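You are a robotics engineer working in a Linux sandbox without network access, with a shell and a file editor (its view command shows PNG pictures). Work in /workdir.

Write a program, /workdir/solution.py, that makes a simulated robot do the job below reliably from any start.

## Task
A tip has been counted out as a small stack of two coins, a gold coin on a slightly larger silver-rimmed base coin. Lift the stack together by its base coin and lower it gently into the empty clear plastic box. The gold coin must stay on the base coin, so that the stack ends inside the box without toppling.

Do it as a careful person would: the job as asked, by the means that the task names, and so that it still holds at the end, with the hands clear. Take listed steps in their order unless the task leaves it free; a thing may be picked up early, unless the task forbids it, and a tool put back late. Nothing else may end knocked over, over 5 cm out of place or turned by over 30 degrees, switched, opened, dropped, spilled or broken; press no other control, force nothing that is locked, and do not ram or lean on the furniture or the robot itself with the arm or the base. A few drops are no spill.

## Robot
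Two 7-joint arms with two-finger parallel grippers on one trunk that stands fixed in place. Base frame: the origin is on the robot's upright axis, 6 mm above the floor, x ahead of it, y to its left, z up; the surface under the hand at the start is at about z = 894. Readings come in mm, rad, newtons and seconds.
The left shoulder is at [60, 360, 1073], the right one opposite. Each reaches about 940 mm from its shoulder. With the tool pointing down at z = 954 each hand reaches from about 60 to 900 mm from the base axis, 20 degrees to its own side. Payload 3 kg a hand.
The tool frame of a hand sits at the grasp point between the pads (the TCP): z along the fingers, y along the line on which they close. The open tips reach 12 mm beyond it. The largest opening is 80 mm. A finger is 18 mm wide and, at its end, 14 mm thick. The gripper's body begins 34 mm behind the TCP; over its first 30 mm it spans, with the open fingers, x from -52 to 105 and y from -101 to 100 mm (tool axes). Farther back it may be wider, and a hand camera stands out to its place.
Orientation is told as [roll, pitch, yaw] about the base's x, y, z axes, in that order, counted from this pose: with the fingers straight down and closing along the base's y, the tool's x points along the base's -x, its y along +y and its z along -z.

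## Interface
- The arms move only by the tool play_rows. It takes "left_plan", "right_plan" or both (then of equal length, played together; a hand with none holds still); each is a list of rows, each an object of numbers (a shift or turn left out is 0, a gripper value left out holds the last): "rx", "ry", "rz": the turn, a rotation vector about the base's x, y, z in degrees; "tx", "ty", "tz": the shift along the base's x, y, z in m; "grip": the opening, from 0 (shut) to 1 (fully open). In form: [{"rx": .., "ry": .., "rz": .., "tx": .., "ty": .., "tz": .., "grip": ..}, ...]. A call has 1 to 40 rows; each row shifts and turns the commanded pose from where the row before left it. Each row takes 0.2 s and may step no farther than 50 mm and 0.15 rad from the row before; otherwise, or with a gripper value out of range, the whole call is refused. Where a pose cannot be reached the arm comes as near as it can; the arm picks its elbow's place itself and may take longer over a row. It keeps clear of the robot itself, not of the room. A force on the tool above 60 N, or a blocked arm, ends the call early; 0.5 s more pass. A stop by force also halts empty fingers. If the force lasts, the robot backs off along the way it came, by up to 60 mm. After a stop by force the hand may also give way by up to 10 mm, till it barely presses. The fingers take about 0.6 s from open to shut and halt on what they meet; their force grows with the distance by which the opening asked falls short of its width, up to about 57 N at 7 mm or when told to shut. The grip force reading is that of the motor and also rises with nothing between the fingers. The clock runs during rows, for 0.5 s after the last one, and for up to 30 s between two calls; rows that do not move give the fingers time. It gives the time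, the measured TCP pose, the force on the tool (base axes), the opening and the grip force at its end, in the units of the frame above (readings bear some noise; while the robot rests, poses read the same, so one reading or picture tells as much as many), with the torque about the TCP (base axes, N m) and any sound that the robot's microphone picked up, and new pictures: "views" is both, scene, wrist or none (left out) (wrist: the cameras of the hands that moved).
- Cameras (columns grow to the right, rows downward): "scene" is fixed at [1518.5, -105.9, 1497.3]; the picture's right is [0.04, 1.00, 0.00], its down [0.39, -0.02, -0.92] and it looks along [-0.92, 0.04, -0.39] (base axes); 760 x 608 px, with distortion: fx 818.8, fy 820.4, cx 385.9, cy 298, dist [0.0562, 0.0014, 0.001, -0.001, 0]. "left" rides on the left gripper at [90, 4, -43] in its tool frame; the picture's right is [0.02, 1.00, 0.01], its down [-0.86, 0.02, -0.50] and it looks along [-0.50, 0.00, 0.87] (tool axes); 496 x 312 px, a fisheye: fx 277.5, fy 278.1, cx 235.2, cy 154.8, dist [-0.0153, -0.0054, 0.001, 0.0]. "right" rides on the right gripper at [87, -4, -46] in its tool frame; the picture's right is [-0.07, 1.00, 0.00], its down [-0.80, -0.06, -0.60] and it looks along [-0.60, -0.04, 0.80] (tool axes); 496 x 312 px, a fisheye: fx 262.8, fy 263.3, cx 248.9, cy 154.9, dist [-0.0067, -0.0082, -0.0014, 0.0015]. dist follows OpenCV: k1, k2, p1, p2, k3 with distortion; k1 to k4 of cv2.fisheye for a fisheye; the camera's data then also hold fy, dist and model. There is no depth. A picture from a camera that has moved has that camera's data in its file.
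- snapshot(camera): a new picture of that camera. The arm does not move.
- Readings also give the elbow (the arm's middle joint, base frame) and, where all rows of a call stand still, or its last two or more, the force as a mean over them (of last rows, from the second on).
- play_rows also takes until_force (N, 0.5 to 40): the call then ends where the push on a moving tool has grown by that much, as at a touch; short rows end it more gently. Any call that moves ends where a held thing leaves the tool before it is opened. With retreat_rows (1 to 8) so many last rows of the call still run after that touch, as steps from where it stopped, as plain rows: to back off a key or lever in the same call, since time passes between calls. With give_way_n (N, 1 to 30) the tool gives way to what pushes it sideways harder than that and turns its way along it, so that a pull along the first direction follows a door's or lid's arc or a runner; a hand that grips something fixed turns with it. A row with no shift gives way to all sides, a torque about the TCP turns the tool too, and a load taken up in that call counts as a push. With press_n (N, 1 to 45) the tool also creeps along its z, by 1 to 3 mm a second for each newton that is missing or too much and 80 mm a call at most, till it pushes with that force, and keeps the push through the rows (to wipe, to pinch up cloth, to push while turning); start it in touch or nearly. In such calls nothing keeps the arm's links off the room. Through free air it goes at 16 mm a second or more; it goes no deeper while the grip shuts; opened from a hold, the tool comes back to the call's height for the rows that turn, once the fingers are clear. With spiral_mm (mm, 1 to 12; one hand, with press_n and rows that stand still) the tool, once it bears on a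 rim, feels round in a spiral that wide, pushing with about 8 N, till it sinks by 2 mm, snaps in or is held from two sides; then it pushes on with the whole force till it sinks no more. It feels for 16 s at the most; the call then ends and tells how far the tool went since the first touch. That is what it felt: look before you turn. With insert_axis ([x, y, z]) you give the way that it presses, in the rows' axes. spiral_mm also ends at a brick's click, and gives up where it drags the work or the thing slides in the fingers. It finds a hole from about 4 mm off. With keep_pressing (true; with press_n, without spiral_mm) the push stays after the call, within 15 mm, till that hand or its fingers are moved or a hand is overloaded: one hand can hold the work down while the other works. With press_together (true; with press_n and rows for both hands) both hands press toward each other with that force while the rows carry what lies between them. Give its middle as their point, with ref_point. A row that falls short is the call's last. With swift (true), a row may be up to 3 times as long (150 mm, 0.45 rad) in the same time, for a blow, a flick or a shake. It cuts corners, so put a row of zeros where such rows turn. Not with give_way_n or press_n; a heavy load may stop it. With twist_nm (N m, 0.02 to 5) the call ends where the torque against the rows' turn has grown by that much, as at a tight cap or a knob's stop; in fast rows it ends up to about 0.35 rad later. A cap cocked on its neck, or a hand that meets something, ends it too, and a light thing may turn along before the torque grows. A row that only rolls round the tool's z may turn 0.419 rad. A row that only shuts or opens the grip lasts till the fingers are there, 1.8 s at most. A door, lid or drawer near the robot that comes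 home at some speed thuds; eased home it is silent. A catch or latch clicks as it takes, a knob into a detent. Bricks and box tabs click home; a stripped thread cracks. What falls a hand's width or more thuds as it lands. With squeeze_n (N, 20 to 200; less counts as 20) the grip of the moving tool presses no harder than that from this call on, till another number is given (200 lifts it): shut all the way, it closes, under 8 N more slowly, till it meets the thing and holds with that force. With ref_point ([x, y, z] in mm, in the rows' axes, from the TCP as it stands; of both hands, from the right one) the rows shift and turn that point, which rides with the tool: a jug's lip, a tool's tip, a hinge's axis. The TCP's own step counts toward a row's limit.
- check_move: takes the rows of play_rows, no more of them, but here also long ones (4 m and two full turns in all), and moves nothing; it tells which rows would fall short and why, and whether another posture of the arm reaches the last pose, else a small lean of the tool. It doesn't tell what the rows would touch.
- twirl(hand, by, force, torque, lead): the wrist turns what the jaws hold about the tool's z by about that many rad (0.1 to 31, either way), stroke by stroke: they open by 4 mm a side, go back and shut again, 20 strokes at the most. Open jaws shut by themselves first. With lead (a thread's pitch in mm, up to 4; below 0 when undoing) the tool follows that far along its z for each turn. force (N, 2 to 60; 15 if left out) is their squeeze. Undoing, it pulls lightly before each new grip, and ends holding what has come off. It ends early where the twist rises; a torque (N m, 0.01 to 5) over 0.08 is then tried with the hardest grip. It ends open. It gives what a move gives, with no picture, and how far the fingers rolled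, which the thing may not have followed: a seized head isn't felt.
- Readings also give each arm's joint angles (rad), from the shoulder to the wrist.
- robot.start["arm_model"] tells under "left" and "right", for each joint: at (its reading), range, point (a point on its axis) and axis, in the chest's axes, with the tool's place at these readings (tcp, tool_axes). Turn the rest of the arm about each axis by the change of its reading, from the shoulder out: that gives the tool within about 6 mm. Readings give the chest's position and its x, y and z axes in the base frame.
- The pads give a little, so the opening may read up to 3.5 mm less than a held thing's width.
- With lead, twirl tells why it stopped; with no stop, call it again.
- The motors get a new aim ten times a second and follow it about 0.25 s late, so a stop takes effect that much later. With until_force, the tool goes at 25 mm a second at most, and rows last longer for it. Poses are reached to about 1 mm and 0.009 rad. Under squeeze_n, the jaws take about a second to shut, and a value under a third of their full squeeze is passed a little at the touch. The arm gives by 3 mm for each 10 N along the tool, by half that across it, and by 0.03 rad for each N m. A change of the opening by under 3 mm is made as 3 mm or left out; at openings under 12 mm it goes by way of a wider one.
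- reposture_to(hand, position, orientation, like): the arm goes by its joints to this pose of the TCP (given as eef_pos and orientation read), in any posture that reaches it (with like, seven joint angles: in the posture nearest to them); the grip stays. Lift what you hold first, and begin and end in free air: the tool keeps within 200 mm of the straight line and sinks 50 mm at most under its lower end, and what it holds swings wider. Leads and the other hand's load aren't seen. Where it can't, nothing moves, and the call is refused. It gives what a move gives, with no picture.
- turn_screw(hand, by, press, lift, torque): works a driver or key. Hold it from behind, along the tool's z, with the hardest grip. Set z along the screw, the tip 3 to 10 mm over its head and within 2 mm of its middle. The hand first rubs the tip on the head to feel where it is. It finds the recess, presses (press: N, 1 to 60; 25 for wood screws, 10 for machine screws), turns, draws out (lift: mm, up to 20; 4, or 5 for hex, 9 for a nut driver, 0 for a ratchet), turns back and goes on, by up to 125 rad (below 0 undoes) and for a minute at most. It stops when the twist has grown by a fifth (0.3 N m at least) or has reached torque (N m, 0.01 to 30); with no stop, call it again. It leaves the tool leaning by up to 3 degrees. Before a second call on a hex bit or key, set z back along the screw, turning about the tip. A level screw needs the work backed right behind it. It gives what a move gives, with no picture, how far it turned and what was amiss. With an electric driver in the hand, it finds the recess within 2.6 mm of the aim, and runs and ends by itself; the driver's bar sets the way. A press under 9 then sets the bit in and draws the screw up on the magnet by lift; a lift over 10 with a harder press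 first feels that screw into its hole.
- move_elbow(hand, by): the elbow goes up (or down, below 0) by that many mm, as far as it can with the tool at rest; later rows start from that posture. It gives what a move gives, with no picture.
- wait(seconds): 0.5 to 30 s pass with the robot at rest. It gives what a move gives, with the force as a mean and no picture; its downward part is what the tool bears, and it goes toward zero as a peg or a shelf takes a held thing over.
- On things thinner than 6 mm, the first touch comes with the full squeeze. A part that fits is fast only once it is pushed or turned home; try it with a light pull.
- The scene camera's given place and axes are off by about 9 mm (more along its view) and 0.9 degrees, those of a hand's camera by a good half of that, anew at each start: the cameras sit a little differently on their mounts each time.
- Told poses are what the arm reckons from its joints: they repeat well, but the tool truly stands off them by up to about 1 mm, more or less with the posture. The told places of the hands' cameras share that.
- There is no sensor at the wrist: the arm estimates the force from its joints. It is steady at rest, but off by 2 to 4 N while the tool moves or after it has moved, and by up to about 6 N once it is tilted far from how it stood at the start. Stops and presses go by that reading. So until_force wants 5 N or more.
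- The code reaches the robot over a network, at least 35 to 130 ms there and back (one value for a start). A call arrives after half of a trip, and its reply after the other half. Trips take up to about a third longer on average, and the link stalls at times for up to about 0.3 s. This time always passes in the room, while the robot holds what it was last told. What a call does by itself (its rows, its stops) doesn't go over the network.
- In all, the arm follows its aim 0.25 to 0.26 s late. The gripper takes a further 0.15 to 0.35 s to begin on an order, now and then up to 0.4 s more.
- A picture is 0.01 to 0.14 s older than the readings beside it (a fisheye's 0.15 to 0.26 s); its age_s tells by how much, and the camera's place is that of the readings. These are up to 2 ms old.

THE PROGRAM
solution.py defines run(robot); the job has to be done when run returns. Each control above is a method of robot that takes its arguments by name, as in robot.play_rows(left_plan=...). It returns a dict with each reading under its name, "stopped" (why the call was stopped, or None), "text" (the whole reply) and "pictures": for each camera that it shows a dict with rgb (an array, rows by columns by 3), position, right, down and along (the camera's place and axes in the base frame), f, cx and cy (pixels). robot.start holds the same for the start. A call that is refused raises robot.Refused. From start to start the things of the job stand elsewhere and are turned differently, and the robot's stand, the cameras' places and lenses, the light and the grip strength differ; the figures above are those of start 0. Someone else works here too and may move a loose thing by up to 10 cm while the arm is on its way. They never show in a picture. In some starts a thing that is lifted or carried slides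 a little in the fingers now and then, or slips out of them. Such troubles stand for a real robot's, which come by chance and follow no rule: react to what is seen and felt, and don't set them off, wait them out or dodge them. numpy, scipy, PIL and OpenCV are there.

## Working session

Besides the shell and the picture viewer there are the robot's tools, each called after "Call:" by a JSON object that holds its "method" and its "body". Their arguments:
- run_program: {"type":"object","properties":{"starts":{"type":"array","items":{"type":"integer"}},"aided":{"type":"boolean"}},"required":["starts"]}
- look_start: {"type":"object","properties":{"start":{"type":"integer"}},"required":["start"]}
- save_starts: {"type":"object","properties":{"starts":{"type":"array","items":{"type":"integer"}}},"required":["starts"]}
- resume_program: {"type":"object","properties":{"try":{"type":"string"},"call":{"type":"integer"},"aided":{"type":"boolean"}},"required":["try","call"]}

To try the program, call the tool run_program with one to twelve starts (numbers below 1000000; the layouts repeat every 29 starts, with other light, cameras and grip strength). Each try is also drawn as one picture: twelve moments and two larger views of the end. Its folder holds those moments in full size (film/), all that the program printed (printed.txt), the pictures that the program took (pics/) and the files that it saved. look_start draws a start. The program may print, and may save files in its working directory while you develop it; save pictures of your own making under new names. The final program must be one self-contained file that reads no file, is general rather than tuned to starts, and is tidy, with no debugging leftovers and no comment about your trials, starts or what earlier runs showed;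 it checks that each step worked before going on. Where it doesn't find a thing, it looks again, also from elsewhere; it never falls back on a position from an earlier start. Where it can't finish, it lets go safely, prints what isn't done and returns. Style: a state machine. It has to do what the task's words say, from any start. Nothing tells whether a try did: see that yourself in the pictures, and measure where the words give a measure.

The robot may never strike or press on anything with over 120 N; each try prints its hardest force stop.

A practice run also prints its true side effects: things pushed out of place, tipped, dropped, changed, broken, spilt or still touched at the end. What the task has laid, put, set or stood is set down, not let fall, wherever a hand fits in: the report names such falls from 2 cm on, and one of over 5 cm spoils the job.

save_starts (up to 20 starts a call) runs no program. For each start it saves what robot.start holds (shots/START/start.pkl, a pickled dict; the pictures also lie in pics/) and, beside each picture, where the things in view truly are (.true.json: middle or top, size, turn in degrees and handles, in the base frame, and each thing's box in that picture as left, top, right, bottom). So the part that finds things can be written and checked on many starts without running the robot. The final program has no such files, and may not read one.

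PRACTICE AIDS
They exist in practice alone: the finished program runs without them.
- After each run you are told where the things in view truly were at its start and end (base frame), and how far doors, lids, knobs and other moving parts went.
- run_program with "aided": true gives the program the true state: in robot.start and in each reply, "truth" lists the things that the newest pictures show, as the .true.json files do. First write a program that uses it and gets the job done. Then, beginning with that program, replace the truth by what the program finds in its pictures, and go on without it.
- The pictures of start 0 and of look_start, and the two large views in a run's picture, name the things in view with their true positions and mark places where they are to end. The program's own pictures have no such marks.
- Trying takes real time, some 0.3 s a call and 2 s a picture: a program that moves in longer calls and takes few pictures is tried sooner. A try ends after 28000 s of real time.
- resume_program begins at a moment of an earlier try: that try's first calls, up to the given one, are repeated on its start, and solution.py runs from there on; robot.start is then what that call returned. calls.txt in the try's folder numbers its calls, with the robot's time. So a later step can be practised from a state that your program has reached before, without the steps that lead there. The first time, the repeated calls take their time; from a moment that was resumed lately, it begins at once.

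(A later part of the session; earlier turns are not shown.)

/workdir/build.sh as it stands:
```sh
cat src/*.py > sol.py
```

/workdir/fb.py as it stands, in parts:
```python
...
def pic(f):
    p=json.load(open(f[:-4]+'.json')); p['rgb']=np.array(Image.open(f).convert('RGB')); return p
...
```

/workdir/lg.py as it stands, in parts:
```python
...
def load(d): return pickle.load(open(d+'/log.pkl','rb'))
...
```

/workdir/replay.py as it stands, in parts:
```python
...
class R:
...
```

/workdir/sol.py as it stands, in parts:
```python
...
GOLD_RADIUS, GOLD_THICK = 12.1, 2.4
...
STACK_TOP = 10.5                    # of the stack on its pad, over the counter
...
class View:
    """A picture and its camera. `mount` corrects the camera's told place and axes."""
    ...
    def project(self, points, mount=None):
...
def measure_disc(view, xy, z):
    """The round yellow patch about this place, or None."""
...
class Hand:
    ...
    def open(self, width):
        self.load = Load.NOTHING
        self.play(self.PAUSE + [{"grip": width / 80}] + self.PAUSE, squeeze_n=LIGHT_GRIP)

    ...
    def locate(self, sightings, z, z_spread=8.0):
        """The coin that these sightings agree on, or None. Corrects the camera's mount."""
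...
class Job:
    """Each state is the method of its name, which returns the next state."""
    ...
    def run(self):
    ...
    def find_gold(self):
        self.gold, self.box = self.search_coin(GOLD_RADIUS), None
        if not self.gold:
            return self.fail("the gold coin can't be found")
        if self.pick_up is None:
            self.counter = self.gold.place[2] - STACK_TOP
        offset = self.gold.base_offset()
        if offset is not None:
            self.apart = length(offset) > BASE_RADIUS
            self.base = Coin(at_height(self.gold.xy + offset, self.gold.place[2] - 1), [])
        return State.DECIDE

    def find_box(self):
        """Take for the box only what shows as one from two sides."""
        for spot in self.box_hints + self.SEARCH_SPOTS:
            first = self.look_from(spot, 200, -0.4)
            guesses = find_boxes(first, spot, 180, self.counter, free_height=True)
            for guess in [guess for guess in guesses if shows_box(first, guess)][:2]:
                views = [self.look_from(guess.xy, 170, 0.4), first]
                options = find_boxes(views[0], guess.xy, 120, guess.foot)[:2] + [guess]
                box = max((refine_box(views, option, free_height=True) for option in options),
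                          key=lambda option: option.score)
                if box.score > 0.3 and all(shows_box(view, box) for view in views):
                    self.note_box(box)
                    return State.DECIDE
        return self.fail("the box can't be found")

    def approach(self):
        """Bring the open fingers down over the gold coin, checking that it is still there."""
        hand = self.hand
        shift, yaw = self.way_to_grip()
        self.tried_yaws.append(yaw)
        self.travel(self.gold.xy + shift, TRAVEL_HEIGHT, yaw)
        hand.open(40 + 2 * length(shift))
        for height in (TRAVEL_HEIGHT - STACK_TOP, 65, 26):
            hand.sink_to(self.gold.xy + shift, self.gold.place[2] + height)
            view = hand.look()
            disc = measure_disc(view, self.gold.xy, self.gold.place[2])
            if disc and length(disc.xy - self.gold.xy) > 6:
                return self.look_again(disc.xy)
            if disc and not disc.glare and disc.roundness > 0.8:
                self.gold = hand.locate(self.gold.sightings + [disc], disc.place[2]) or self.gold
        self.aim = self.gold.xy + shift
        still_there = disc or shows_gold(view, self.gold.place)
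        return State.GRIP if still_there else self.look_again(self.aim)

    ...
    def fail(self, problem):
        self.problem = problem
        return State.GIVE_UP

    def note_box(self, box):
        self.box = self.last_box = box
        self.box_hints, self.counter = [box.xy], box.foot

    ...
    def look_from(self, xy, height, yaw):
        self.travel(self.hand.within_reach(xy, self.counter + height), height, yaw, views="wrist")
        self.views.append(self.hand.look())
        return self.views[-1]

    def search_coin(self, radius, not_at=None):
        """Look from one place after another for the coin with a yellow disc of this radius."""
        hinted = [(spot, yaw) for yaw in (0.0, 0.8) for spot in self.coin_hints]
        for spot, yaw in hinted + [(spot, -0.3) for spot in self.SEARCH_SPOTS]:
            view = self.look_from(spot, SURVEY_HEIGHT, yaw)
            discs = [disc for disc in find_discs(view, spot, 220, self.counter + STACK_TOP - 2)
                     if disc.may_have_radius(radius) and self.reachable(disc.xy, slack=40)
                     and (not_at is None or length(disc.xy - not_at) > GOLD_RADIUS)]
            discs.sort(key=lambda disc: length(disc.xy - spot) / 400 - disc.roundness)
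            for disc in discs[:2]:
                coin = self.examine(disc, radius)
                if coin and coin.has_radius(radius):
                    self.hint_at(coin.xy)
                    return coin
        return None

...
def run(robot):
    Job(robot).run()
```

```bash
cd /workdir && cp sol.py sol17.py && python3 - <<'E'
p='src/g_job.py'; s=open(p).read()
def rep(a,b):
    global s
    assert s.count(a)==1,a
    s=s.replace(a,b)
rep('''        self.gold, self.box = self.search_coin(GOLD_RADIUS), None
        if not self.gold:
            return self.fail("the gold coin can't be found")
        if self.pick_up is None:
            self.counter = self.gold.place[2] - STACK_TOP
''','''        gold, self.box = self.search_coin(GOLD_RADIUS), None
        if not gold:
            return self.fail("the gold coin can't be found")
        self.note_gold(gold)
''')
rep("first = self.look_from(spot, 200, -0.4)","first = self.look_for_box(spot, 200, -0.4)")
rep("views = [self.look_from(guess.xy, 170, 0.4), first]","views = [self.look_for_box(guess.xy, 170, 0.4), first]")
rep('''            if disc and not disc.glare and disc.roundness > 0.8:
                self.gold = hand.locate(self.gold.sightings + [disc], disc.place[2]) or self.gold
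''','''            self.add_sighting(disc)
''')
rep('''    def note_box(self, box):
''','''    def note_gold(self, gold):
        self.gold = gold
        if self.pick_up is None and not self.box:
            self.counter = gold.place[2] - STACK_TOP

    def add_sighting(self, disc):
        """Refine the gold coin's place and the camera's mount, if this sighting is a clear one."""
        if disc and not disc.glare and disc.roundness > 0.8:
            sightings = self.gold.sightings + [disc]
            self.note_gold(self.hand.locate(sightings, disc.place[2]) or self.gold)

    def note_box(self, box):
''')
rep('''    def search_coin(self, radius, not_at=None):
''','''    def look_for_box(self, xy, height, yaw):
        """Look, and use the gold coin at the picture's side to calibrate the camera further."""
        view = self.look_from(xy, height, yaw)
        if self.gold and not self.hand.calibrated:
            self.add_sighting(measure_disc(view, self.gold.xy, self.gold.place[2]))
        return view

    def search_coin(self, radius, not_at=None):
''')
open(p,'w').write(s)
E
sh build.sh; python -m pyflakes sol.py; awk 'length>100' sol.py
cat > fb8.py <<'E'
import glob,os,sys,numpy as np,pickle,io,contextlib
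import sol,sol17
from replay import R,Stop
def go(mod,d):
    j=mod.Job(R(d)); rec={}
    def wrap(n,before=None,after=None):
        f=getattr(j,n)
        def g():
            if before: before()
            r=f()
            if after: after()
            return r
        setattr(j,n,g)
    def stop(): raise Stop
    wrap('find_box',after=lambda:rec.setdefault('box',(j.box and j.box.score,j.box and j.box.pose,j.robot.n)))
    wrap('grip',before=lambda:rec.setdefault('gold',j.gold.place.copy()),after=lambda:rec.setdefault('touch',(j.pick_up[1]-12+4.6,j.hand.calibrated,j.box.score)))
    wrap('hover',after=lambda:(rec.setdefault('hover',(j.box and j.box.score,j.box and j.box.pose,j.box_confirmed))))
    wrap('lower',after=lambda:(rec.setdefault('rim',j.hand.z+34-j.box.rim),stop()))
    wrap('after_slip',before=stop); wrap('after_block',before=stop)
    try:
        with contextlib.redirect_stdout(io.StringIO()): j.run()
    except (Stop,KeyError): pass
    return rec
seen=set(); out={}
D=[]
for d in sorted(glob.glob('runs/0[2-5]*'),reverse=True):
    s=d.split('start')[1]
    if s in seen or d.startswith('runs/057') or not os.path.exists(d+'/log.pkl'): continue
    if R(d).start['t']>0: continue
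    seen.add(s); D.append(d)
k=int(sys.argv[1])
for d in D[k::2]: out[d]=(go(sol17,d),go(sol,d))
pickle.dump(out,open(f'/tmp/fb8_{k}.pkl','wb'))
E
export OMP_NUM_THREADS=1; time (python3 fb8.py 0 & python3 fb8.py 1; wait)
cat > fb9.py <<'E'
import pickle,numpy as np
np.set_printoptions(precision=2,suppress=True,linewidth=220)
O={**pickle.load(open('/tmp/fb8_0.pkl','rb')),**pickle.load(open('/tmp/fb8_1.pkl','rb'))}
print(len(O),'differing paths:',[(d,list(a),list(b),a.get('box',[0])[::2],b.get('box',[0])[::2]) for d,(a,b) in O.items() if list(a)!=list(b)])
def col(f,key): return np.array([[f(a),f(b)] for a,b in O.values() if key in a and key in b],float).T
for name,f,key in [('box score',lambda r:r['box'][0],'gold'),('score after grip',lambda r:r['touch'][2],'touch'),('hover score',lambda r:r['hover'][0],'rim'),('coin z err',lambda r:r['gold'][2]-r['touch'][0],'touch'),('calibrated',lambda r:r['touch'][1],'touch'),('rim err',lambda r:r['rim'],'rim')]:
    c=col(f,key); print(name,c.shape[1],'old',np.percentile(c[0],[0,10,50,90,100]),'new',np.percentile(c[1],[0,10,50,90,100]))
print('gold xy change',np.percentile([np.linalg.norm(a['gold'][:2]-b['gold'][:2]) for a,b in O.values() if 'gold' in a and 'gold' in b],[50,90,100]))
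E
python3 fb9.py
```

```text
47 differing paths: [('runs/039_start160', ['box', 'gold', 'touch', 'hover', 'rim'], ['box'], (np.float32(0.45088267), 10), (np.float32(0.6359786), 7))]
box score 21 old [0.41 0.45 0.6  0.68 0.73] new [0.41 0.47 0.62 0.69 0.73]
score after grip 21 old [0.42 0.48 0.62 0.69 0.72] new [0.41 0.48 0.63 0.68 0.73]
hover score 12 old [0.39 0.41 0.55 0.64 0.65] new [0.38 0.41 0.56 0.64 0.65]
coin z err 21 old [-10.51  -6.73  -0.9    3.46   6.63] new [-10.91  -7.2   -0.96   2.8    6.27]
calibrated 21 old [1. 1. 1. 1. 1.] new [1. 1. 1. 1. 1.]
rim err 12 old [-3.24 -3.11 -2.12 -1.2  -0.75] new [-3.72 -3.52 -2.31 -1.61 -1.23]
gold xy change [0.14 0.27 0.38]
python3.13: No module named pyflakes

real	5m8.467s
user	9m57.669s
sys	0m5.398s
```

```bash
cd /workdir && sh build.sh && cp sol.py solution.py && rm -rf src_v18 && cp -r src src_v18 && python3 -c "import solution" && diff sol17.py solution.py | grep -c '^[<>]'; wc -l solution.py
```

```text
32
1290 solution.py
```

Call:
{"method": "run_program", "body": {"starts": [194,195,196,197,198,199,200,201,202,203,204,205]}}

```text
start 194: the program ran to its end; ended at 85 s after 32 calls; force stops 0; side effects: none; picture: runs/058_start194/film.png
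truly, at the start (base frame, mm): two euro coin middle [645.0, 29.0, 902.0], turned -95.0 degrees; note box middle [514.0, -107.0, 939.0], turned -128.0 degrees; fifty cent coin middle [645.0, 29.0, 904.0], turned -95.0 degrees; receipt pad middle [645.0, 29.0, 898.0], turned -95.0 degrees
truly, at the end (base frame, mm): two euro coin middle [558.0, -178.0, 899.0], turned -95.0 degrees; note box middle [557.0, -178.0, 939.0], turned -127.0 degrees; fifty cent coin middle [558.0, -178.0, 901.0], turned -95.0 degrees; player card middle [759.0, -120.0, 942.0], turned -103.0 degrees; zero key middle [754.0, -230.0, 914.0], slid to -0.0 (shut 0.0, open 2.0); comma key middle [752.0, -258.0, 914.0], slid to -0.0 (shut 0.0, open 2.0); player card middle [794.0, -128.0, 942.0], turned -103.0 degrees; equals key middle [749.0, -286.0, 914.0], slid to -0.0 (shut 0.0, open 2.0); one key middle [780.0, -232.0, 914.0], slid to -0.0 (shut 0.0, open 2.0); receipt pad middle [644.0, 23.0, 898.0], turned -95.0 degrees; plus key middle [747.0, -313.0, 914.0], slid to -0.0 (shut 0.0, open 2.0); two key middle [778.0, -260.0, 914.0], slid to -0.0 (shut 0.0, open 2.0); three key middle [775.0, -288.0, 914.0], slid to -0.0 (shut 0.0, open 2.0); player card middle [829.0, -136.0, 942.0], turned -103.0 degrees; four key middle [806.0, -235.0, 914.0], slid to -0.0 (shut 0.0, open 2.0); minus key middle [772.0, -316.0, 914.0], slid to -0.0 (shut 0.0, open 2.0)
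truly, parts that move: ok key slides from 0 (shut) to 2 (open) mm: -0 at the start, -0 to -0 on the way, -0 at the end; pay out key slides from 0 (shut) to 2 (open) mm: -0 at the start, -0 to -0 on the way, -0 at the end; plus ten key slides from 0 (shut) to 2 (open) mm: -0 at the start, -0 to -0 on the way, -0 at the end; plus five key slides from 0 (shut) to 2 (open) mm: -0 at the start, -0 to -0 on the way, -0 at the end; zero key slides from 0 (shut) to 2 (open) mm: -0 at the start, -0 to -0 on the way, -0 at the end; one key slides from 0 (shut) to 2 (open) mm: -0 at the start, -0 to -0 on the way, -0 at the end; comma key slides from 0 (shut) to 2 (open) mm: -0 at the start, -0 to -0 on the way, -0 at the end; equals key slides from 0 (shut) to 2 (open) mm: -0 at the start, -0 to -0 on the way, -0 at the end
Done: the coins lie stacked in the box.

start 195: the program ran to its end; ended at 82 s after 31 calls; force stops 0; side effects: none; picture: runs/058_start195/film.png
truly, at the start (base frame, mm): two euro coin middle [693.0, 90.0, 906.0], turned -90.0 degrees; note box middle [658.0, -91.0, 943.0], turned 123.0 degrees; fifty cent coin middle [693.0, 90.0, 909.0], turned -90.0 degrees; receipt pad middle [693.0, 90.0, 902.0], turned -90.0 degrees
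truly, at the end (base frame, mm): two euro coin middle [657.0, -90.0, 903.0], turned -90.0 degrees; note box middle [658.0, -91.0, 943.0], turned 123.0 degrees; fifty cent coin middle [657.0, -90.0, 906.0], turned -90.0 degrees; player card middle [823.0, -35.0, 947.0], turned -97.0 degrees; player card middle [859.0, -39.0, 947.0], turned -97.0 degrees; receipt pad middle [693.0, 92.0, 902.0], turned -90.0 degrees; zero key middle [827.0, -157.0, 919.0], slid to -0.0 (shut 0.0, open 2.0); comma key middle [827.0, -185.0, 919.0], slid to -0.0 (shut 0.0, open 2.0); one key middle [853.0, -157.0, 919.0], slid to -0.0 (shut 0.0, open 2.0); equals key middle [827.0, -213.0, 919.0], slid to -0.0 (shut 0.0, open 2.0); player card middle [895.0, -44.0, 947.0], turned -97.0 degrees; two key middle [853.0, -185.0, 919.0], slid to -0.0 (shut 0.0, open 2.0); ok key middle [855.0, 65.0, 933.0], slid to -0.0 (shut 0.0, open 2.0); plus key middle [827.0, -241.0, 919.0], slid to -0.0 (shut 0.0, open 2.0); four key middle [879.0, -157.0, 919.0], slid to -0.0 (shut 0.0, open 2.0); three key middle [853.0, -213.0, 919.0], slid to -0.0 (shut 0.0, open 2.0)
truly, parts that move: pay out key slides from 0 (shut) to 2 (open) mm: -0 at the start, -0 to -0 on the way, -0 at the end; ok key slides from 0 (shut) to 2 (open) mm: -0 at the start, -0 to -0 on the way, -0 at the end; plus five key slides from 0 (shut) to 2 (open) mm: -0 at the start, -0 to -0 on the way, -0 at the end; plus ten key slides from 0 (shut) to 2 (open) mm: -0 at the start, -0 to -0 on the way, -0 at the end; zero key slides from 0 (shut) to 2 (open) mm: -0 at the start, -0 to -0 on the way, -0 at the end; one key slides from 0 (shut) to 2 (open) mm: -0 at the start, -0 to -0 on the way, -0 at the end; comma key slides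 from 0 (shut) to 2 (open) mm: -0 at the start, -0 to -0 on the way, -0 at the end; equals key slides from 0 (shut) to 2 (open) mm: -0 at the start, -0 to -0 on the way, -0 at the end
Done: the coins lie stacked in the box.

start 196: the program ran to its end; ended at 79 s after 30 calls; force stops 0; side effects: none; picture: runs/058_start196/film.png
truly, at the start (base frame, mm): two euro coin middle [655.0, 54.0, 898.0], turned -95.0 degrees; note box middle [640.0, -232.0, 935.0], turned 150.0 degrees; fifty cent coin middle [655.0, 54.0, 900.0], turned -95.0 degrees; receipt pad middle [655.0, 54.0, 894.0], turned -95.0 degrees; pay out key middle [818.0, 66.0, 924.0], slid to -0.0 (shut 0.0, open 2.0); ok key middle [814.0, 15.0, 924.0], slid to -0.0 (shut 0.0, open 2.0); plus key middle [760.0, -288.0, 910.0], slid to -0.0 (shut 0.0, open 2.0); player card middle [786.0, -93.0, 939.0], turned -91.0 degrees; equals key middle [763.0, -260.0, 910.0], slid to -0.0 (shut 0.0, open 2.0); minus key middle [786.0, -290.0, 910.0], slid to -0.0 (shut 0.0, open 2.0); ten euro banknote middle [787.0, -357.0, 895.0], its own corners [[722.0, -387.0, 895.0], [848.0, -394.0, 895.0], [852.0, -327.0, 895.0], [725.0, -320.0, 895.0]], 100% lying open; comma key middle [765.0, -232.0, 910.0], slid to -0.0 (shut 0.0, open 2.0); plus five key middle [856.0, 63.0, 924.0], slid to -0.0 (shut 0.0, open 2.0); player card middle [822.0, -94.0, 939.0], turned -91.0 degrees; three key middle [789.0, -262.0, 910.0], slid to -0.0 (shut 0.0, open 2.0); plus ten key middle [852.0, 12.0, 924.0], slid to -0.0 (shut 0.0, open 2.0)
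truly, at the end (base frame, mm): two euro coin middle [639.0, -231.0, 895.0], turned -95.0 degrees; note box middle [640.0, -232.0, 935.0], turned 150.0 degrees; fifty cent coin middle [639.0, -232.0, 897.0], turned -95.0 degrees; comma key middle [765.0, -232.0, 910.0], slid to -0.0 (shut 0.0, open 2.0); equals key middle [763.0, -260.0, 910.0], slid to -0.0 (shut 0.0, open 2.0); zero key middle [767.0, -204.0, 910.0], slid to -0.0 (shut 0.0, open 2.0); plus key middle [760.0, -288.0, 910.0], slid to -0.0 (shut 0.0, open 2.0); two key middle [791.0, -234.0, 910.0], slid to -0.0 (shut 0.0, open 2.0); three key middle [789.0, -262.0, 910.0], slid to -0.0 (shut 0.0, open 2.0); one key middle [793.0, -206.0, 910.0], slid to -0.0 (shut 0.0, open 2.0); minus key middle [786.0, -290.0, 910.0], slid to -0.0 (shut 0.0, open 2.0); player card middle [786.0, -93.0, 939.0], turned -91.0 degrees; five key middle [817.0, -236.0, 910.0], slid to -0.0 (shut 0.0, open 2.0); six key middle [815.0, -264.0, 910.0], slid to -0.0 (shut 0.0, open 2.0); four key middle [819.0, -209.0, 910.0], slid to -0.0 (shut 0.0, open 2.0); times key middle [812.0, -292.0, 910.0], slid to -0.0 (shut 0.0, open 2.0)
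truly, parts that move: pay out key slides from 0 (shut) to 2 (open) mm: -0 at the start, -0 to -0 on the way, -0 at the end; ok key slides from 0 (shut) to 2 (open) mm: -0 at the start, -0 to -0 on the way, -0 at the end; plus key slides from 0 (shut) to 2 (open) mm: -0 at the start, -0 to -0 on the way, -0 at the end; equals key slides from 0 (shut) to 2 (open) mm: -0 at the start, -0 to -0 on the way, -0 at the end; minus key slides from 0 (shut) to 2 (open) mm: -0 at the start, -0 to -0 on the way, -0 at the end; comma key slides from 0 (shut) to 2 (open) mm: -0 at the start, -0 to -0 on the way, -0 at the end; plus five key slides from 0 (shut) to 2 (open) mm: -0 at the start, -0 to -0 on the way, -0 at the end; three key slides from 0 (shut) to 2 (open) mm: -0 at the start, -0 to -0 on the way, -0 at the end
Done: the coins lie stacked in the box.

start 197: the program ran to its end; ended at 81 s after 30 calls; force stops 0; side effects: none; picture: runs/058_start197/film.png
truly, at the start (base frame, mm): two euro coin middle [674.0, 51.0, 904.0], turned -93.0 degrees; note box middle [668.0, -188.0, 941.0], turned 120.0 degrees; plus key middle [778.0, -269.0, 916.0], slid to -0.0 (shut 0.0, open 2.0); equals key middle [780.0, -241.0, 916.0], slid to -0.0 (shut 0.0, open 2.0); comma key middle [782.0, -213.0, 916.0], slid to -0.0 (shut 0.0, open 2.0); zero key middle [784.0, -185.0, 916.0], slid to -0.0 (shut 0.0, open 2.0); minus key middle [804.0, -271.0, 916.0], slid to -0.0 (shut 0.0, open 2.0); three key middle [806.0, -243.0, 916.0], slid to -0.0 (shut 0.0, open 2.0)
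truly, at the end (base frame, mm): two euro coin middle [668.0, -188.0, 901.0], turned -86.0 degrees; note box middle [669.0, -188.0, 941.0], turned 120.0 degrees; fifty cent coin middle [668.0, -188.0, 903.0], turned -88.0 degrees; zero key middle [784.0, -185.0, 916.0], slid to -0.0 (shut 0.0, open 2.0); comma key middle [782.0, -213.0, 916.0], slid to -0.0 (shut 0.0, open 2.0); equals key middle [780.0, -241.0, 916.0], slid to -0.0 (shut 0.0, open 2.0); plus key middle [778.0, -269.0, 916.0], slid to -0.0 (shut 0.0, open 2.0); one key middle [810.0, -187.0, 916.0], slid to -0.0 (shut 0.0, open 2.0); player card middle [823.0, -100.0, 945.0], turned -86.0 degrees; two key middle [808.0, -215.0, 916.0], slid to -0.0 (shut 0.0, open 2.0); three key middle [806.0, -243.0, 916.0], slid to -0.0 (shut 0.0, open 2.0); minus key middle [804.0, -271.0, 916.0], slid to -0.0 (shut 0.0, open 2.0); four key middle [836.0, -189.0, 916.0], slid to -0.0 (shut 0.0, open 2.0); five key middle [834.0, -217.0, 916.0], slid to -0.0 (shut 0.0, open 2.0); six key middle [832.0, -245.0, 916.0], slid to -0.0 (shut 0.0, open 2.0); player card middle [859.0, -97.0, 945.0], turned -86.0 degrees
truly, parts that move: plus key slides from 0 (shut) to 2 (open) mm: -0 at the start, -0 to -0 on the way, -0 at the end; equals key slides from 0 (shut) to 2 (open) mm: -0 at the start, -0 to -0 on the way, -0 at the end; comma key slides from 0 (shut) to 2 (open) mm: -0 at the start, -0 to -0 on the way, -0 at the end; zero key slides from 0 (shut) to 2 (open) mm: -0 at the start, -0 to -0 on the way, -0 at the end; minus key slides from 0 (shut) to 2 (open) mm: -0 at the start, -0 to -0 on the way, -0 at the end; three key slides from 0 (shut) to 2 (open) mm: -0 at the start, -0 to -0 on the way, -0 at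 the end; ok key slides from 0 (shut) to 2 (open) mm: -0 at the start, -0 to -0 on the way, -0 at the end; pay out key slides from 0 (shut) to 2 (open) mm: -0 at the start, -0 to -0 on the way, -0 at the end
Done: the coins lie stacked in the box.

start 198: the program ran to its end; ended at 79 s after 30 calls; force stops 0; side effects: none; picture: runs/058_start198/film.png
truly, at the start (base frame, mm): two euro coin middle [630.0, 54.0, 913.0], turned -95.0 degrees; note box middle [572.0, -71.0, 950.0], turned 31.0 degrees; fifty cent coin middle [630.0, 54.0, 915.0], turned -95.0 degrees; comma key middle [722.0, -230.0, 925.0], slid to -0.0 (shut 0.0, open 2.0); equals key middle [719.0, -258.0, 925.0], slid to -0.0 (shut 0.0, open 2.0); zero key middle [724.0, -203.0, 925.0], slid to -0.0 (shut 0.0, open 2.0); receipt pad middle [630.0, 54.0, 909.0], turned -95.0 degrees; plus key middle [717.0, -286.0, 925.0], slid to -0.0 (shut 0.0, open 2.0); player card middle [732.0, -77.0, 953.0], turned -96.0 degrees; two key middle [747.0, -233.0, 925.0], slid to -0.0 (shut 0.0, open 2.0); three key middle [745.0, -261.0, 925.0], slid to -0.0 (shut 0.0, open 2.0); one key middle [750.0, -205.0, 925.0], slid to -0.0 (shut 0.0, open 2.0); minus key middle [743.0, -288.0, 925.0], slid to -0.0 (shut 0.0, open 2.0); player card middle [768.0, -81.0, 953.0], turned -96.0 degrees; five key middle [773.0, -235.0, 925.0], slid to -0.0 (shut 0.0, open 2.0); six key middle [771.0, -263.0, 925.0], slid to -0.0 (shut 0.0, open 2.0)
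truly, at the end (base frame, mm): two euro coin middle [573.0, -71.0, 910.0], turned -94.0 degrees; note box middle [572.0, -71.0, 950.0], turned 31.0 degrees; fifty cent coin middle [572.0, -71.0, 912.0], turned -94.0 degrees; player card middle [732.0, -77.0, 953.0], turned -96.0 degrees; receipt pad middle [629.0, 54.0, 909.0], turned -95.0 degrees; player card middle [768.0, -81.0, 953.0], turned -96.0 degrees; zero key middle [724.0, -203.0, 925.0], slid to -0.0 (shut 0.0, open 2.0); player card middle [804.0, -84.0, 953.0], turned -96.0 degrees; comma key middle [722.0, -230.0, 925.0], slid to -0.0 (shut 0.0, open 2.0); ok key middle [790.0, 15.0, 939.0], slid to -0.0 (shut 0.0, open 2.0); one key middle [750.0, -205.0, 925.0], slid to -0.0 (shut 0.0, open 2.0); card rack middle [802.0, -84.0, 919.0], turned -96.0 degrees; equals key middle [719.0, -258.0, 925.0], slid to -0.0 (shut 0.0, open 2.0); two key middle [747.0, -233.0, 925.0], slid to -0.0 (shut 0.0, open 2.0); four key middle [776.0, -207.0, 925.0], slid to -0.0 (shut 0.0, open 2.0); player card middle [840.0, -88.0, 953.0], turned -96.0 degrees
truly, parts that move: comma key slides from 0 (shut) to 2 (open) mm: -0 at the start, -0 to -0 on the way, -0 at the end; equals key slides from 0 (shut) to 2 (open) mm: -0 at the start, -0 to -0 on the way, -0 at the end; zero key slides from 0 (shut) to 2 (open) mm: -0 at the start, -0 to -0 on the way, -0 at the end; plus key slides from 0 (shut) to 2 (open) mm: -0 at the start, -0 to -0 on the way, -0 at the end; two key slides from 0 (shut) to 2 (open) mm: -0 at the start, -0 to -0 on the way, -0 at the end; three key slides from 0 (shut) to 2 (open) mm: -0 at the start, -0 to -0 on the way, -0 at the end; one key slides from 0 (shut) to 2 (open) mm: -0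 at the start, -0 to -0 on the way, -0 at the end; minus key slides from 0 (shut) to 2 (open) mm: -0 at the start, -0 to -0 on the way, -0 at the end
Done: the coins lie stacked in the box.

start 199: the program ran to its end; ended at 80 s after 30 calls; force stops 0; side effects: none; picture: runs/058_start199/film.png
truly, at the start (base frame, mm): two euro coin middle [668.0, 30.0, 905.0], turned -97.0 degrees; note box middle [672.0, -259.0, 942.0], turned 6.0 degrees; fifty cent coin middle [668.0, 30.0, 908.0], turned -97.0 degrees; receipt pad middle [668.0, 30.0, 901.0], turned -97.0 degrees
truly, at the end (base frame, mm): two euro coin middle [673.0, -260.0, 902.0], turned -97.0 degrees; note box middle [672.0, -259.0, 942.0], turned 6.0 degrees; fifty cent coin middle [672.0, -258.0, 905.0], turned -97.0 degrees; comma key middle [769.0, -259.0, 918.0], slid to -0.0 (shut 0.0, open 2.0); equals key middle [765.0, -287.0, 918.0], slid to -0.0 (shut 0.0, open 2.0); zero key middle [772.0, -231.0, 918.0], slid to -0.0 (shut 0.0, open 2.0); plus key middle [762.0, -315.0, 918.0], slid to -0.0 (shut 0.0, open 2.0); two key middle [794.0, -262.0, 918.0], slid to -0.0 (shut 0.0, open 2.0); three key middle [791.0, -290.0, 918.0], slid to -0.0 (shut 0.0, open 2.0); one key middle [798.0, -234.0, 918.0], slid to -0.0 (shut 0.0, open 2.0); minus key middle [788.0, -318.0, 918.0], slid to -0.0 (shut 0.0, open 2.0); five key middle [820.0, -265.0, 918.0], slid to -0.0 (shut 0.0, open 2.0); six key middle [817.0, -293.0, 918.0], slid to -0.0 (shut 0.0, open 2.0); four key middle [823.0, -237.0, 918.0], slid to -0.0 (shut 0.0, open 2.0); times key middle [814.0, -321.0, 918.0], slid to -0.0 (shut 0.0, open 2.0); calculator middle [828.0, -280.0, 907.0], turned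 -97.0 degrees
truly, parts that move: ok key slides from 0 (shut) to 2 (open) mm: -0 at the start, -0 to -0 on the way, -0 at the end; pay out key slides from 0 (shut) to 2 (open) mm: -0 at the start, -0 to -0 on the way, -0 at the end; plus ten key slides from 0 (shut) to 2 (open) mm: -0 at the start, -0 to -0 on the way, -0 at the end; plus five key slides from 0 (shut) to 2 (open) mm: -0 at the start, -0 to -0 on the way, -0 at the end; zero key slides from 0 (shut) to 2 (open) mm: -0 at the start, -0 to -0 on the way, -0 at the end; one key slides from 0 (shut) to 2 (open) mm: -0 at the start, -0 to -0 on the way, -0 at the end; comma key slides from 0 (shut) to 2 (open) mm: -0 at the start, -0 to -0 on the way, -0 at the end; equals key slides from 0 (shut) to 2 (open) mm: -0 at the start, -0 to -0 on the way, -0 at the end
Done: the coins lie stacked in the box.

start 200: the program ran to its end; ended at 82 s after 30 calls; force stops 0; side effects: none; picture: runs/058_start200/film.png
truly, at the start (base frame, mm): two euro coin middle [628.0, 58.0, 898.0], turned -94.0 degrees; note box middle [644.0, -97.0, 935.0], turned -76.0 degrees; fifty cent coin middle [628.0, 58.0, 901.0], turned -94.0 degrees; receipt pad middle [628.0, 58.0, 894.0], turned -94.0 degrees; plus key middle [735.0, -283.0, 911.0], slid to -0.0 (shut 0.0, open 2.0); equals key middle [737.0, -256.0, 911.0], slid to -0.0 (shut 0.0, open 2.0); comma key middle [740.0, -228.0, 911.0], slid to -0.0 (shut 0.0, open 2.0)
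truly, at the end (base frame, mm): two euro coin middle [645.0, -97.0, 895.0], turned -95.0 degrees; note box middle [645.0, -97.0, 935.0], turned -76.0 degrees; fifty cent coin middle [643.0, -94.0, 898.0], turned -95.0 degrees; player card middle [779.0, -102.0, 939.0], turned -90.0 degrees; player card middle [815.0, -102.0, 939.0], turned -90.0 degrees; zero key middle [742.0, -200.0, 911.0], slid to -0.0 (shut 0.0, open 2.0); comma key middle [740.0, -228.0, 911.0], slid to -0.0 (shut 0.0, open 2.0); one key middle [768.0, -202.0, 911.0], slid to -0.0 (shut 0.0, open 2.0); ok key middle [788.0, 19.0, 925.0], slid to -0.0 (shut 0.0, open 2.0); receipt pad middle [625.0, 55.0, 894.0], turned -95.0 degrees; player card middle [851.0, -101.0, 939.0], turned -90.0 degrees; two key middle [765.0, -230.0, 911.0], slid to -0.0 (shut 0.0, open 2.0); four key middle [794.0, -204.0, 911.0], slid to -0.0 (shut 0.0, open 2.0); equals key middle [737.0, -256.0, 911.0], slid to -0.0 (shut 0.0, open 2.0); five key middle [791.0, -232.0, 911.0], slid to -0.0 (shut 0.0, open 2.0); three key middle [763.0, -258.0, 911.0], slid to -0.0 (shut 0.0, open 2.0)
truly, parts that move: plus key slides from 0 (shut) to 2 (open) mm: -0 at the start, -0 to -0 on the way, -0 at the end; equals key slides from 0 (shut) to 2 (open) mm: -0 at the start, -0 to -0 on the way, -0 at the end; comma key slides from 0 (shut) to 2 (open) mm: -0 at the start, -0 to -0 on the way, -0 at the end; pay out key slides from 0 (shut) to 2 (open) mm: -0 at the start, -0 to -0 on the way, -0 at the end; ok key slides from 0 (shut) to 2 (open) mm: -0 at the start, -0 to -0 on the way, -0 at the end; plus five key slides from 0 (shut) to 2 (open) mm: -0 at the start, -0 to -0 on the way, -0 at the end; plus ten key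 slides from 0 (shut) to 2 (open) mm: -0 at the start, -0 to -0 on the way, -0 at the end; zero key slides from 0 (shut) to 2 (open) mm: -0 at the start, -0 to -0 on the way, -0 at the end
Done: the coins lie stacked in the box.

start 201: the program ran to its end; ended at 89 s after 32 calls; force stops 0; side effects: none; picture: runs/058_start201/film.png
truly, at the start (base frame, mm): two euro coin middle [684.0, 74.0, 898.0], turned -90.0 degrees; note box middle [684.0, -172.0, 935.0], turned 128.0 degrees; fifty cent coin middle [684.0, 74.0, 901.0], turned -90.0 degrees; receipt pad middle [684.0, 74.0, 894.0], turned -90.0 degrees; pay out key middle [846.0, 100.0, 925.0], slid to -0.0 (shut 0.0, open 2.0); ok key middle [846.0, 48.0, 925.0], slid to -0.0 (shut 0.0, open 2.0); plus key middle [811.0, -252.0, 911.0], slid to -0.0 (shut 0.0, open 2.0); player card middle [807.0, -85.0, 939.0], turned -83.0 degrees; equals key middle [807.0, -225.0, 911.0], slid to -0.0 (shut 0.0, open 2.0); plus five key middle [884.0, 100.0, 925.0], slid to -0.0 (shut 0.0, open 2.0); minus key middle [836.0, -249.0, 911.0], slid to -0.0 (shut 0.0, open 2.0); comma key middle [804.0, -197.0, 911.0], slid to -0.0 (shut 0.0, open 2.0); plus ten key middle [884.0, 48.0, 925.0], slid to -0.0 (shut 0.0, open 2.0); ten euro banknote middle [849.0, -325.0, 896.0], its own corners [[786.0, -360.0, 895.0], [913.0, -357.0, 895.0], [911.0, -290.0, 895.0], [785.0, -293.0, 895.0]], 100% lying open; player card middle [843.0, -81.0, 939.0], turned -83.0 degrees
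truly, at the end (base frame, mm): two euro coin middle [681.0, -172.0, 895.0], turned -90.0 degrees; note box middle [684.0, -172.0, 935.0], turned 128.0 degrees; fifty cent coin middle [681.0, -172.0, 898.0], turned -90.0 degrees; player card middle [807.0, -85.0, 939.0], turned -83.0 degrees; zero key middle [800.0, -169.0, 911.0], slid to -0.0 (shut 0.0, open 2.0); comma key middle [804.0, -197.0, 911.0], slid to -0.0 (shut 0.0, open 2.0); equals key middle [807.0, -225.0, 911.0], slid to -0.0 (shut 0.0, open 2.0); one key middle [826.0, -166.0, 911.0], slid to -0.0 (shut 0.0, open 2.0); two key middle [829.0, -194.0, 911.0], slid to -0.0 (shut 0.0, open 2.0); player card middle [843.0, -81.0, 939.0], turned -83.0 degrees; plus key middle [811.0, -252.0, 911.0], slid to -0.0 (shut 0.0, open 2.0); three key middle [833.0, -221.0, 911.0], slid to -0.0 (shut 0.0, open 2.0); four key middle [852.0, -163.0, 911.0], slid to -0.0 (shut 0.0, open 2.0); minus key middle [836.0, -249.0, 911.0], slid to -0.0 (shut 0.0, open 2.0); five key middle [855.0, -190.0, 911.0], slid to -0.0 (shut 0.0, open 2.0); six key middle [859.0, -218.0, 911.0], slid to -0.0 (shut 0.0, open 2.0)
truly, parts that move: pay out key slides from 0 (shut) to 2 (open) mm: -0 at the start, -0 to -0 on the way, -0 at the end; ok key slides from 0 (shut) to 2 (open) mm: -0 at the start, -0 to -0 on the way, -0 at the end; plus key slides from 0 (shut) to 2 (open) mm: -0 at the start, -0 to -0 on the way, -0 at the end; equals key slides from 0 (shut) to 2 (open) mm: -0 at the start, -0 to -0 on the way, -0 at the end; plus five key slides from 0 (shut) to 2 (open) mm: -0 at the start, -0 to -0 on the way, -0 at the end; minus key slides from 0 (shut) to 2 (open) mm: -0 at the start, -0 to -0 on the way, -0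 at the end; comma key slides from 0 (shut) to 2 (open) mm: -0 at the start, -0 to -0 on the way, -0 at the end; plus ten key slides from 0 (shut) to 2 (open) mm: -0 at the start, -0 to -0 on the way, -0 at the end
Done: the coins lie stacked in the box.

start 202: the program ran to its end; ended at 149 s after 50 calls; force stops 0; side effects: none; picture: runs/058_start202/film.png
truly, at the start (base frame, mm): two euro coin middle [697.0, 22.0, 911.0], turned -96.0 degrees; note box middle [586.0, -118.0, 948.0], turned -19.0 degrees; fifty cent coin middle [697.0, 22.0, 914.0], turned -96.0 degrees; receipt pad middle [697.0, 22.0, 907.0], turned -96.0 degrees; pay out key middle [861.0, 29.0, 938.0], slid to -0.0 (shut 0.0, open 2.0); mug middle [683.0, 551.0, 949.0], turned 123.0 degrees; ok key middle [855.0, -22.0, 938.0], slid to -0.0 (shut 0.0, open 2.0); desk pad middle [816.0, 446.0, 906.0], turned -96.0 degrees; plus five key middle [898.0, 25.0, 938.0], slid to -0.0 (shut 0.0, open 2.0); plus key middle [791.0, -323.0, 924.0], slid to -0.0 (shut 0.0, open 2.0); equals key middle [795.0, -295.0, 924.0], slid to -0.0 (shut 0.0, open 2.0); comma key middle [798.0, -267.0, 924.0], slid to -0.0 (shut 0.0, open 2.0)
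truly, at the end (base frame, mm): two euro coin middle [606.0, -158.0, 908.0], turned -98.0 degrees; note box middle [587.0, -119.0, 948.0], turned -19.0 degrees; fifty cent coin middle [606.0, -159.0, 911.0], turned -103.0 degrees; player card middle [791.0, -149.0, 952.0], turned -83.0 degrees; receipt pad middle [697.0, 20.0, 907.0], turned -97.0 degrees; player card middle [826.0, -144.0, 952.0], turned -83.0 degrees; zero key middle [801.0, -240.0, 924.0], slid to -0.0 (shut 0.0, open 2.0); player card middle [862.0, -140.0, 952.0], turned -83.0 degrees; comma key middle [798.0, -267.0, 924.0], slid to -0.0 (shut 0.0, open 2.0); one key middle [827.0, -243.0, 924.0], slid to -0.0 (shut 0.0, open 2.0); equals key middle [795.0, -295.0, 924.0], slid to -0.0 (shut 0.0, open 2.0); ok key middle [855.0, -22.0, 938.0], slid to -0.0 (shut 0.0, open 2.0); card rack middle [860.0, -140.0, 917.0], turned -83.0 degrees; two key middle [824.0, -270.0, 924.0], slid to -0.0 (shut 0.0, open 2.0); plus key middle [791.0, -323.0, 924.0], slid to -0.0 (shut 0.0, open 2.0); player card middle [898.0, -135.0, 952.0], turned -83.0 degrees
truly, parts that move: pay out key slides from 0 (shut) to 2 (open) mm: -0 at the start, -0 to -0 on the way, -0 at the end; ok key slides from 0 (shut) to 2 (open) mm: -0 at the start, -0 to -0 on the way, -0 at the end; plus five key slides from 0 (shut) to 2 (open) mm: -0 at the start, -0 to -0 on the way, -0 at the end; plus key slides from 0 (shut) to 2 (open) mm: -0 at the start, -0 to -0 on the way, -0 at the end; equals key slides from 0 (shut) to 2 (open) mm: -0 at the start, -0 to -0 on the way, -0 at the end; comma key slides from 0 (shut) to 2 (open) mm: -0 at the start, -0 to -0 on the way, -0 at the end; plus ten key slides from 0 (shut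) to 2 (open) mm: -0 at the start, -0 to -0 on the way, -0 at the end; zero key slides from 0 (shut) to 2 (open) mm: -0 at the start, -0 to -0 on the way, -0 at the end
Done: the coins lie stacked in the box.

start 203: the program ran to its end; ended at 85 s after 32 calls; force stops 0; side effects: none; picture: runs/058_start203/film.png
truly, at the start (base frame, mm): two euro coin middle [656.0, 89.0, 901.0], turned -93.0 degrees; note box middle [584.0, -182.0, 938.0], turned -24.0 degrees; fifty cent coin middle [656.0, 89.0, 903.0], turned -93.0 degrees; receipt pad middle [656.0, 89.0, 897.0], turned -93.0 degrees; pay out key middle [820.0, 107.0, 927.0], slid to -0.0 (shut 0.0, open 2.0); plus key middle [782.0, -230.0, 913.0], slid to -0.0 (shut 0.0, open 2.0); ok key middle [817.0, 55.0, 927.0], slid to -0.0 (shut 0.0, open 2.0); ten euro banknote middle [799.0, -318.0, 899.0], its own corners [[735.0, -350.0, 898.0], [862.0, -353.0, 898.0], [864.0, -286.0, 898.0], [737.0, -283.0, 898.0]], 100% lying open; equals key middle [784.0, -202.0, 913.0], slid to -0.0 (shut 0.0, open 2.0); plus five key middle [857.0, 104.0, 927.0], slid to -0.0 (shut 0.0, open 2.0); minus key middle [808.0, -232.0, 913.0], slid to -0.0 (shut 0.0, open 2.0); comma key middle [786.0, -174.0, 913.0], slid to -0.0 (shut 0.0, open 2.0); plus ten key middle [855.0, 53.0, 927.0], slid to -0.0 (shut 0.0, open 2.0); three key middle [810.0, -204.0, 913.0], slid to -0.0 (shut 0.0, open 2.0); player card middle [793.0, -60.0, 942.0], turned -93.0 degrees; times key middle [834.0, -234.0, 913.0], slid to -0.0 (shut 0.0, open 2.0)
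truly, at the end (base frame, mm): two euro coin middle [584.0, -182.0, 898.0], turned -94.0 degrees; note box middle [584.0, -182.0, 938.0], turned -24.0 degrees; fifty cent coin middle [587.0, -190.0, 900.0], turned -96.0 degrees; equals key middle [784.0, -202.0, 913.0], slid to -0.0 (shut 0.0, open 2.0); comma key middle [786.0, -174.0, 913.0], slid to -0.0 (shut 0.0, open 2.0); plus key middle [782.0, -230.0, 913.0], slid to -0.0 (shut 0.0, open 2.0); zero key middle [788.0, -147.0, 913.0], slid to -0.0 (shut 0.0, open 2.0); player card middle [793.0, -60.0, 942.0], turned -93.0 degrees; three key middle [810.0, -204.0, 913.0], slid to -0.0 (shut 0.0, open 2.0); two key middle [812.0, -176.0, 913.0], slid to -0.0 (shut 0.0, open 2.0); minus key middle [808.0, -232.0, 913.0], slid to -0.0 (shut 0.0, open 2.0); one key middle [814.0, -148.0, 913.0], slid to -0.0 (shut 0.0, open 2.0); player card middle [829.0, -62.0, 942.0], turned -93.0 degrees; six key middle [836.0, -206.0, 913.0], slid to -0.0 (shut 0.0, open 2.0); five key middle [838.0, -178.0, 913.0], slid to -0.0 (shut 0.0, open 2.0); times key middle [834.0, -234.0, 913.0], slid to -0.0 (shut 0.0, open 2.0)
truly, parts that move: pay out key slides from 0 (shut) to 2 (open) mm: -0 at the start, -0 to -0 on the way, -0 at the end; plus key slides from 0 (shut) to 2 (open) mm: -0 at the start, -0 to -0 on the way, -0 at the end; ok key slides from 0 (shut) to 2 (open) mm: -0 at the start, -0 to -0 on the way, -0 at the end; equals key slides from 0 (shut) to 2 (open) mm: -0 at the start, -0 to -0 on the way, -0 at the end; plus five key slides from 0 (shut) to 2 (open) mm: -0 at the start, -0 to -0 on the way, -0 at the end; minus key slides from 0 (shut) to 2 (open) mm: -0 at the start, -0 to -0 on the way,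 -0 at the end; comma key slides from 0 (shut) to 2 (open) mm: -0 at the start, -0 to -0 on the way, -0 at the end; plus ten key slides from 0 (shut) to 2 (open) mm: -0 at the start, -0 to -0 on the way, -0 at the end
Done: the coins lie stacked in the box.

start 204: the program ran to its end; ended at 78 s after 30 calls; force stops 0; side effects: none; picture: runs/058_start204/film.png
truly, at the start (base frame, mm): two euro coin middle [650.0, 128.0, 908.0], turned -83.0 degrees; note box middle [645.0, -56.0, 945.0], turned 114.0 degrees; fifty cent coin middle [650.0, 128.0, 910.0], turned -83.0 degrees; receipt pad middle [650.0, 128.0, 904.0], turned -83.0 degrees; plus key middle [798.0, -170.0, 920.0], slid to -0.0 (shut 0.0, open 2.0); equals key middle [798.0, -142.0, 920.0], slid to -0.0 (shut 0.0, open 2.0); minus key middle [824.0, -170.0, 920.0], slid to -0.0 (shut 0.0, open 2.0); comma key middle [798.0, -114.0, 920.0], slid to -0.0 (shut 0.0, open 2.0); three key middle [824.0, -142.0, 920.0], slid to -0.0 (shut 0.0, open 2.0)
truly, at the end (base frame, mm): two euro coin middle [645.0, -55.0, 905.0], turned -84.0 degrees; note box middle [645.0, -57.0, 945.0], turned 114.0 degrees; fifty cent coin middle [644.0, -57.0, 907.0], turned -84.0 degrees; player card middle [784.0, 0.0, 949.0], turned -83.0 degrees; player card middle [820.0, 4.0, 949.0], turned -83.0 degrees; zero key middle [799.0, -86.0, 920.0], slid to -0.0 (shut 0.0, open 2.0); comma key middle [798.0, -114.0, 920.0], slid to -0.0 (shut 0.0, open 2.0); equals key middle [798.0, -142.0, 920.0], slid to -0.0 (shut 0.0, open 2.0); one key middle [825.0, -86.0, 920.0], slid to -0.0 (shut 0.0, open 2.0); two key middle [824.0, -114.0, 920.0], slid to -0.0 (shut 0.0, open 2.0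); plus key middle [798.0, -170.0, 920.0], slid to -0.0 (shut 0.0, open 2.0); player card middle [856.0, 8.0, 949.0], turned -83.0 degrees; three key middle [824.0, -142.0, 920.0], slid to -0.0 (shut 0.0, open 2.0); receipt pad middle [650.0, 128.0, 904.0], turned -83.0 degrees; four key middle [851.0, -86.0, 920.0], slid to -0.0 (shut 0.0, open 2.0); minus key middle [824.0, -170.0, 920.0], slid to -0.0 (shut 0.0, open 2.0)
truly, parts that move: plus key slides from 0 (shut) to 2 (open) mm: -0 at the start, -0 to -0 on the way, -0 at the end; equals key slides from 0 (shut) to 2 (open) mm: -0 at the start, -0 to -0 on the way, -0 at the end; minus key slides from 0 (shut) to 2 (open) mm: -0 at the start, -0 to -0 on the way, -0 at the end; comma key slides from 0 (shut) to 2 (open) mm: -0 at the start, -0 to -0 on the way, -0 at the end; three key slides from 0 (shut) to 2 (open) mm: -0 at the start, -0 to -0 on the way, -0 at the end; ok key slides from 0 (shut) to 2 (open) mm: -0 at the start, -0 to -0 on the way, -0 at the end; pay out key slides from 0 (shut) to 2 (open) mm: -0 at the start, -0 to -0 on the way, -0 at the end; plus ten key slides from 0 (shut) to 2 (open) mm: -0 at the start, -0 to -0 on the way, -0 at the end
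Done: the coins lie stacked in the box.

start 205: the program ran to its end; ended at 82 s after 31 calls; force stops 0; side effects: none; picture: runs/058_start205/film.png
truly, at the start (base frame, mm): two euro coin middle [678.0, 116.0, 915.0], turned -83.0 degrees; note box middle [589.0, -98.0, 951.0], turned 57.0 degrees; fifty cent coin middle [678.0, 116.0, 917.0], turned -83.0 degrees; receipt pad middle [678.0, 116.0, 910.0], turned -83.0 degrees; plus key middle [850.0, -197.0, 927.0], slid to -0.0 (shut 0.0, open 2.0); equals key middle [847.0, -169.0, 927.0], slid to -0.0 (shut 0.0, open 2.0); comma key middle [844.0, -141.0, 927.0], slid to -0.0 (shut 0.0, open 2.0); zero key middle [840.0, -114.0, 927.0], slid to -0.0 (shut 0.0, open 2.0); pay out key middle [836.0, 162.0, 941.0], slid to -0.0 (shut 0.0, open 2.0)
truly, at the end (base frame, mm): two euro coin middle [590.0, -97.0, 912.0], turned -83.0 degrees; note box middle [589.0, -98.0, 951.0], turned 57.0 degrees; fifty cent coin middle [590.0, -97.0, 914.0], turned -82.0 degrees; receipt pad middle [678.0, 114.0, 910.0], turned -83.0 degrees; zero key middle [840.0, -114.0, 927.0], slid to -0.0 (shut 0.0, open 2.0); comma key middle [844.0, -141.0, 927.0], slid to -0.0 (shut 0.0, open 2.0); equals key middle [847.0, -169.0, 927.0], slid to -0.0 (shut 0.0, open 2.0); one key middle [866.0, -111.0, 927.0], slid to -0.0 (shut 0.0, open 2.0); plus key middle [850.0, -197.0, 927.0], slid to -0.0 (shut 0.0, open 2.0); player card middle [878.0, -8.0, 955.0], turned -84.0 degrees; two key middle [869.0, -138.0, 927.0], slid to -0.0 (shut 0.0, open 2.0); three key middle [873.0, -166.0, 927.0], slid to -0.0 (shut 0.0, open 2.0); four key middle [892.0, -107.0, 927.0], slid to -0.0 (shut 0.0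, open 2.0); minus key middle [876.0, -194.0, 927.0], slid to -0.0 (shut 0.0, open 2.0); five key middle [895.0, -135.0, 927.0], slid to -0.0 (shut 0.0, open 2.0); six key middle [899.0, -163.0, 927.0], slid to -0.0 (shut 0.0, open 2.0)
truly, parts that move: plus key slides from 0 (shut) to 2 (open) mm: -0 at the start, -0 to -0 on the way, -0 at the end; equals key slides from 0 (shut) to 2 (open) mm: -0 at the start, -0 to -0 on the way, -0 at the end; comma key slides from 0 (shut) to 2 (open) mm: -0 at the start, -0 to -0 on the way, -0 at the end; zero key slides from 0 (shut) to 2 (open) mm: -0 at the start, -0 to -0 on the way, -0 at the end; pay out key slides from 0 (shut) to 2 (open) mm: -0 at the start, -0 to -0 on the way, -0 at the end; ok key slides from 0 (shut) to 2 (open) mm: -0 at the start, -0 to -0 on the way, -0 at the end; plus five key slides from 0 (shut) to 2 (open) mm: -0 at the start, -0 to -0 on the way, -0 at the end; plus ten key slides from 0 (shut) to 2 (open) mm: -0 at the start, -0 to -0 on the way, -0 at the end
Done: the coins lie stacked in the box.
```

```bash
cd /workdir && cat > /tmp/crop.py <<'E'
import sys; sys.path.insert(0,'/workdir')
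from fb import *
from PIL import ImageDraw
T=[]
for d,xy,z,n in (('runs/058_start202',(592,-132),911,17),('runs/058_start203',(584,-184),900,7)):
    for f in sorted(glob.glob(d+'/pics/*.png'))[-n:]:
        v=View(pic(f)); u,w=v.project(np.array([*xy,z],float))
        t=Image.open(f).convert('RGB').crop((int(u)-65,int(w)-55,int(u)+65,int(w)+55)).resize((234,198),Image.BICUBIC)
        ImageDraw.Draw(t).text((3,3),d[-3:]+' '+f.split('/')[-1][:3],fill=(255,0,0)); T.append(t)
im=Image.new('RGB',(234*6,198*4))
for i,t in enumerate(T): im.paste(t,(234*(i%6),198*(i//6)))
im.save('/tmp/c.png')
E
python3 /tmp/crop.py; cmp sol.py solution.py && cmp solution.py runs/058_start202/solution.py && echo same; grep -n "open(\|pickle\|truth\|start [0-9]" solution.py | grep -v "hand.open\|def open"
```

```text
same
```

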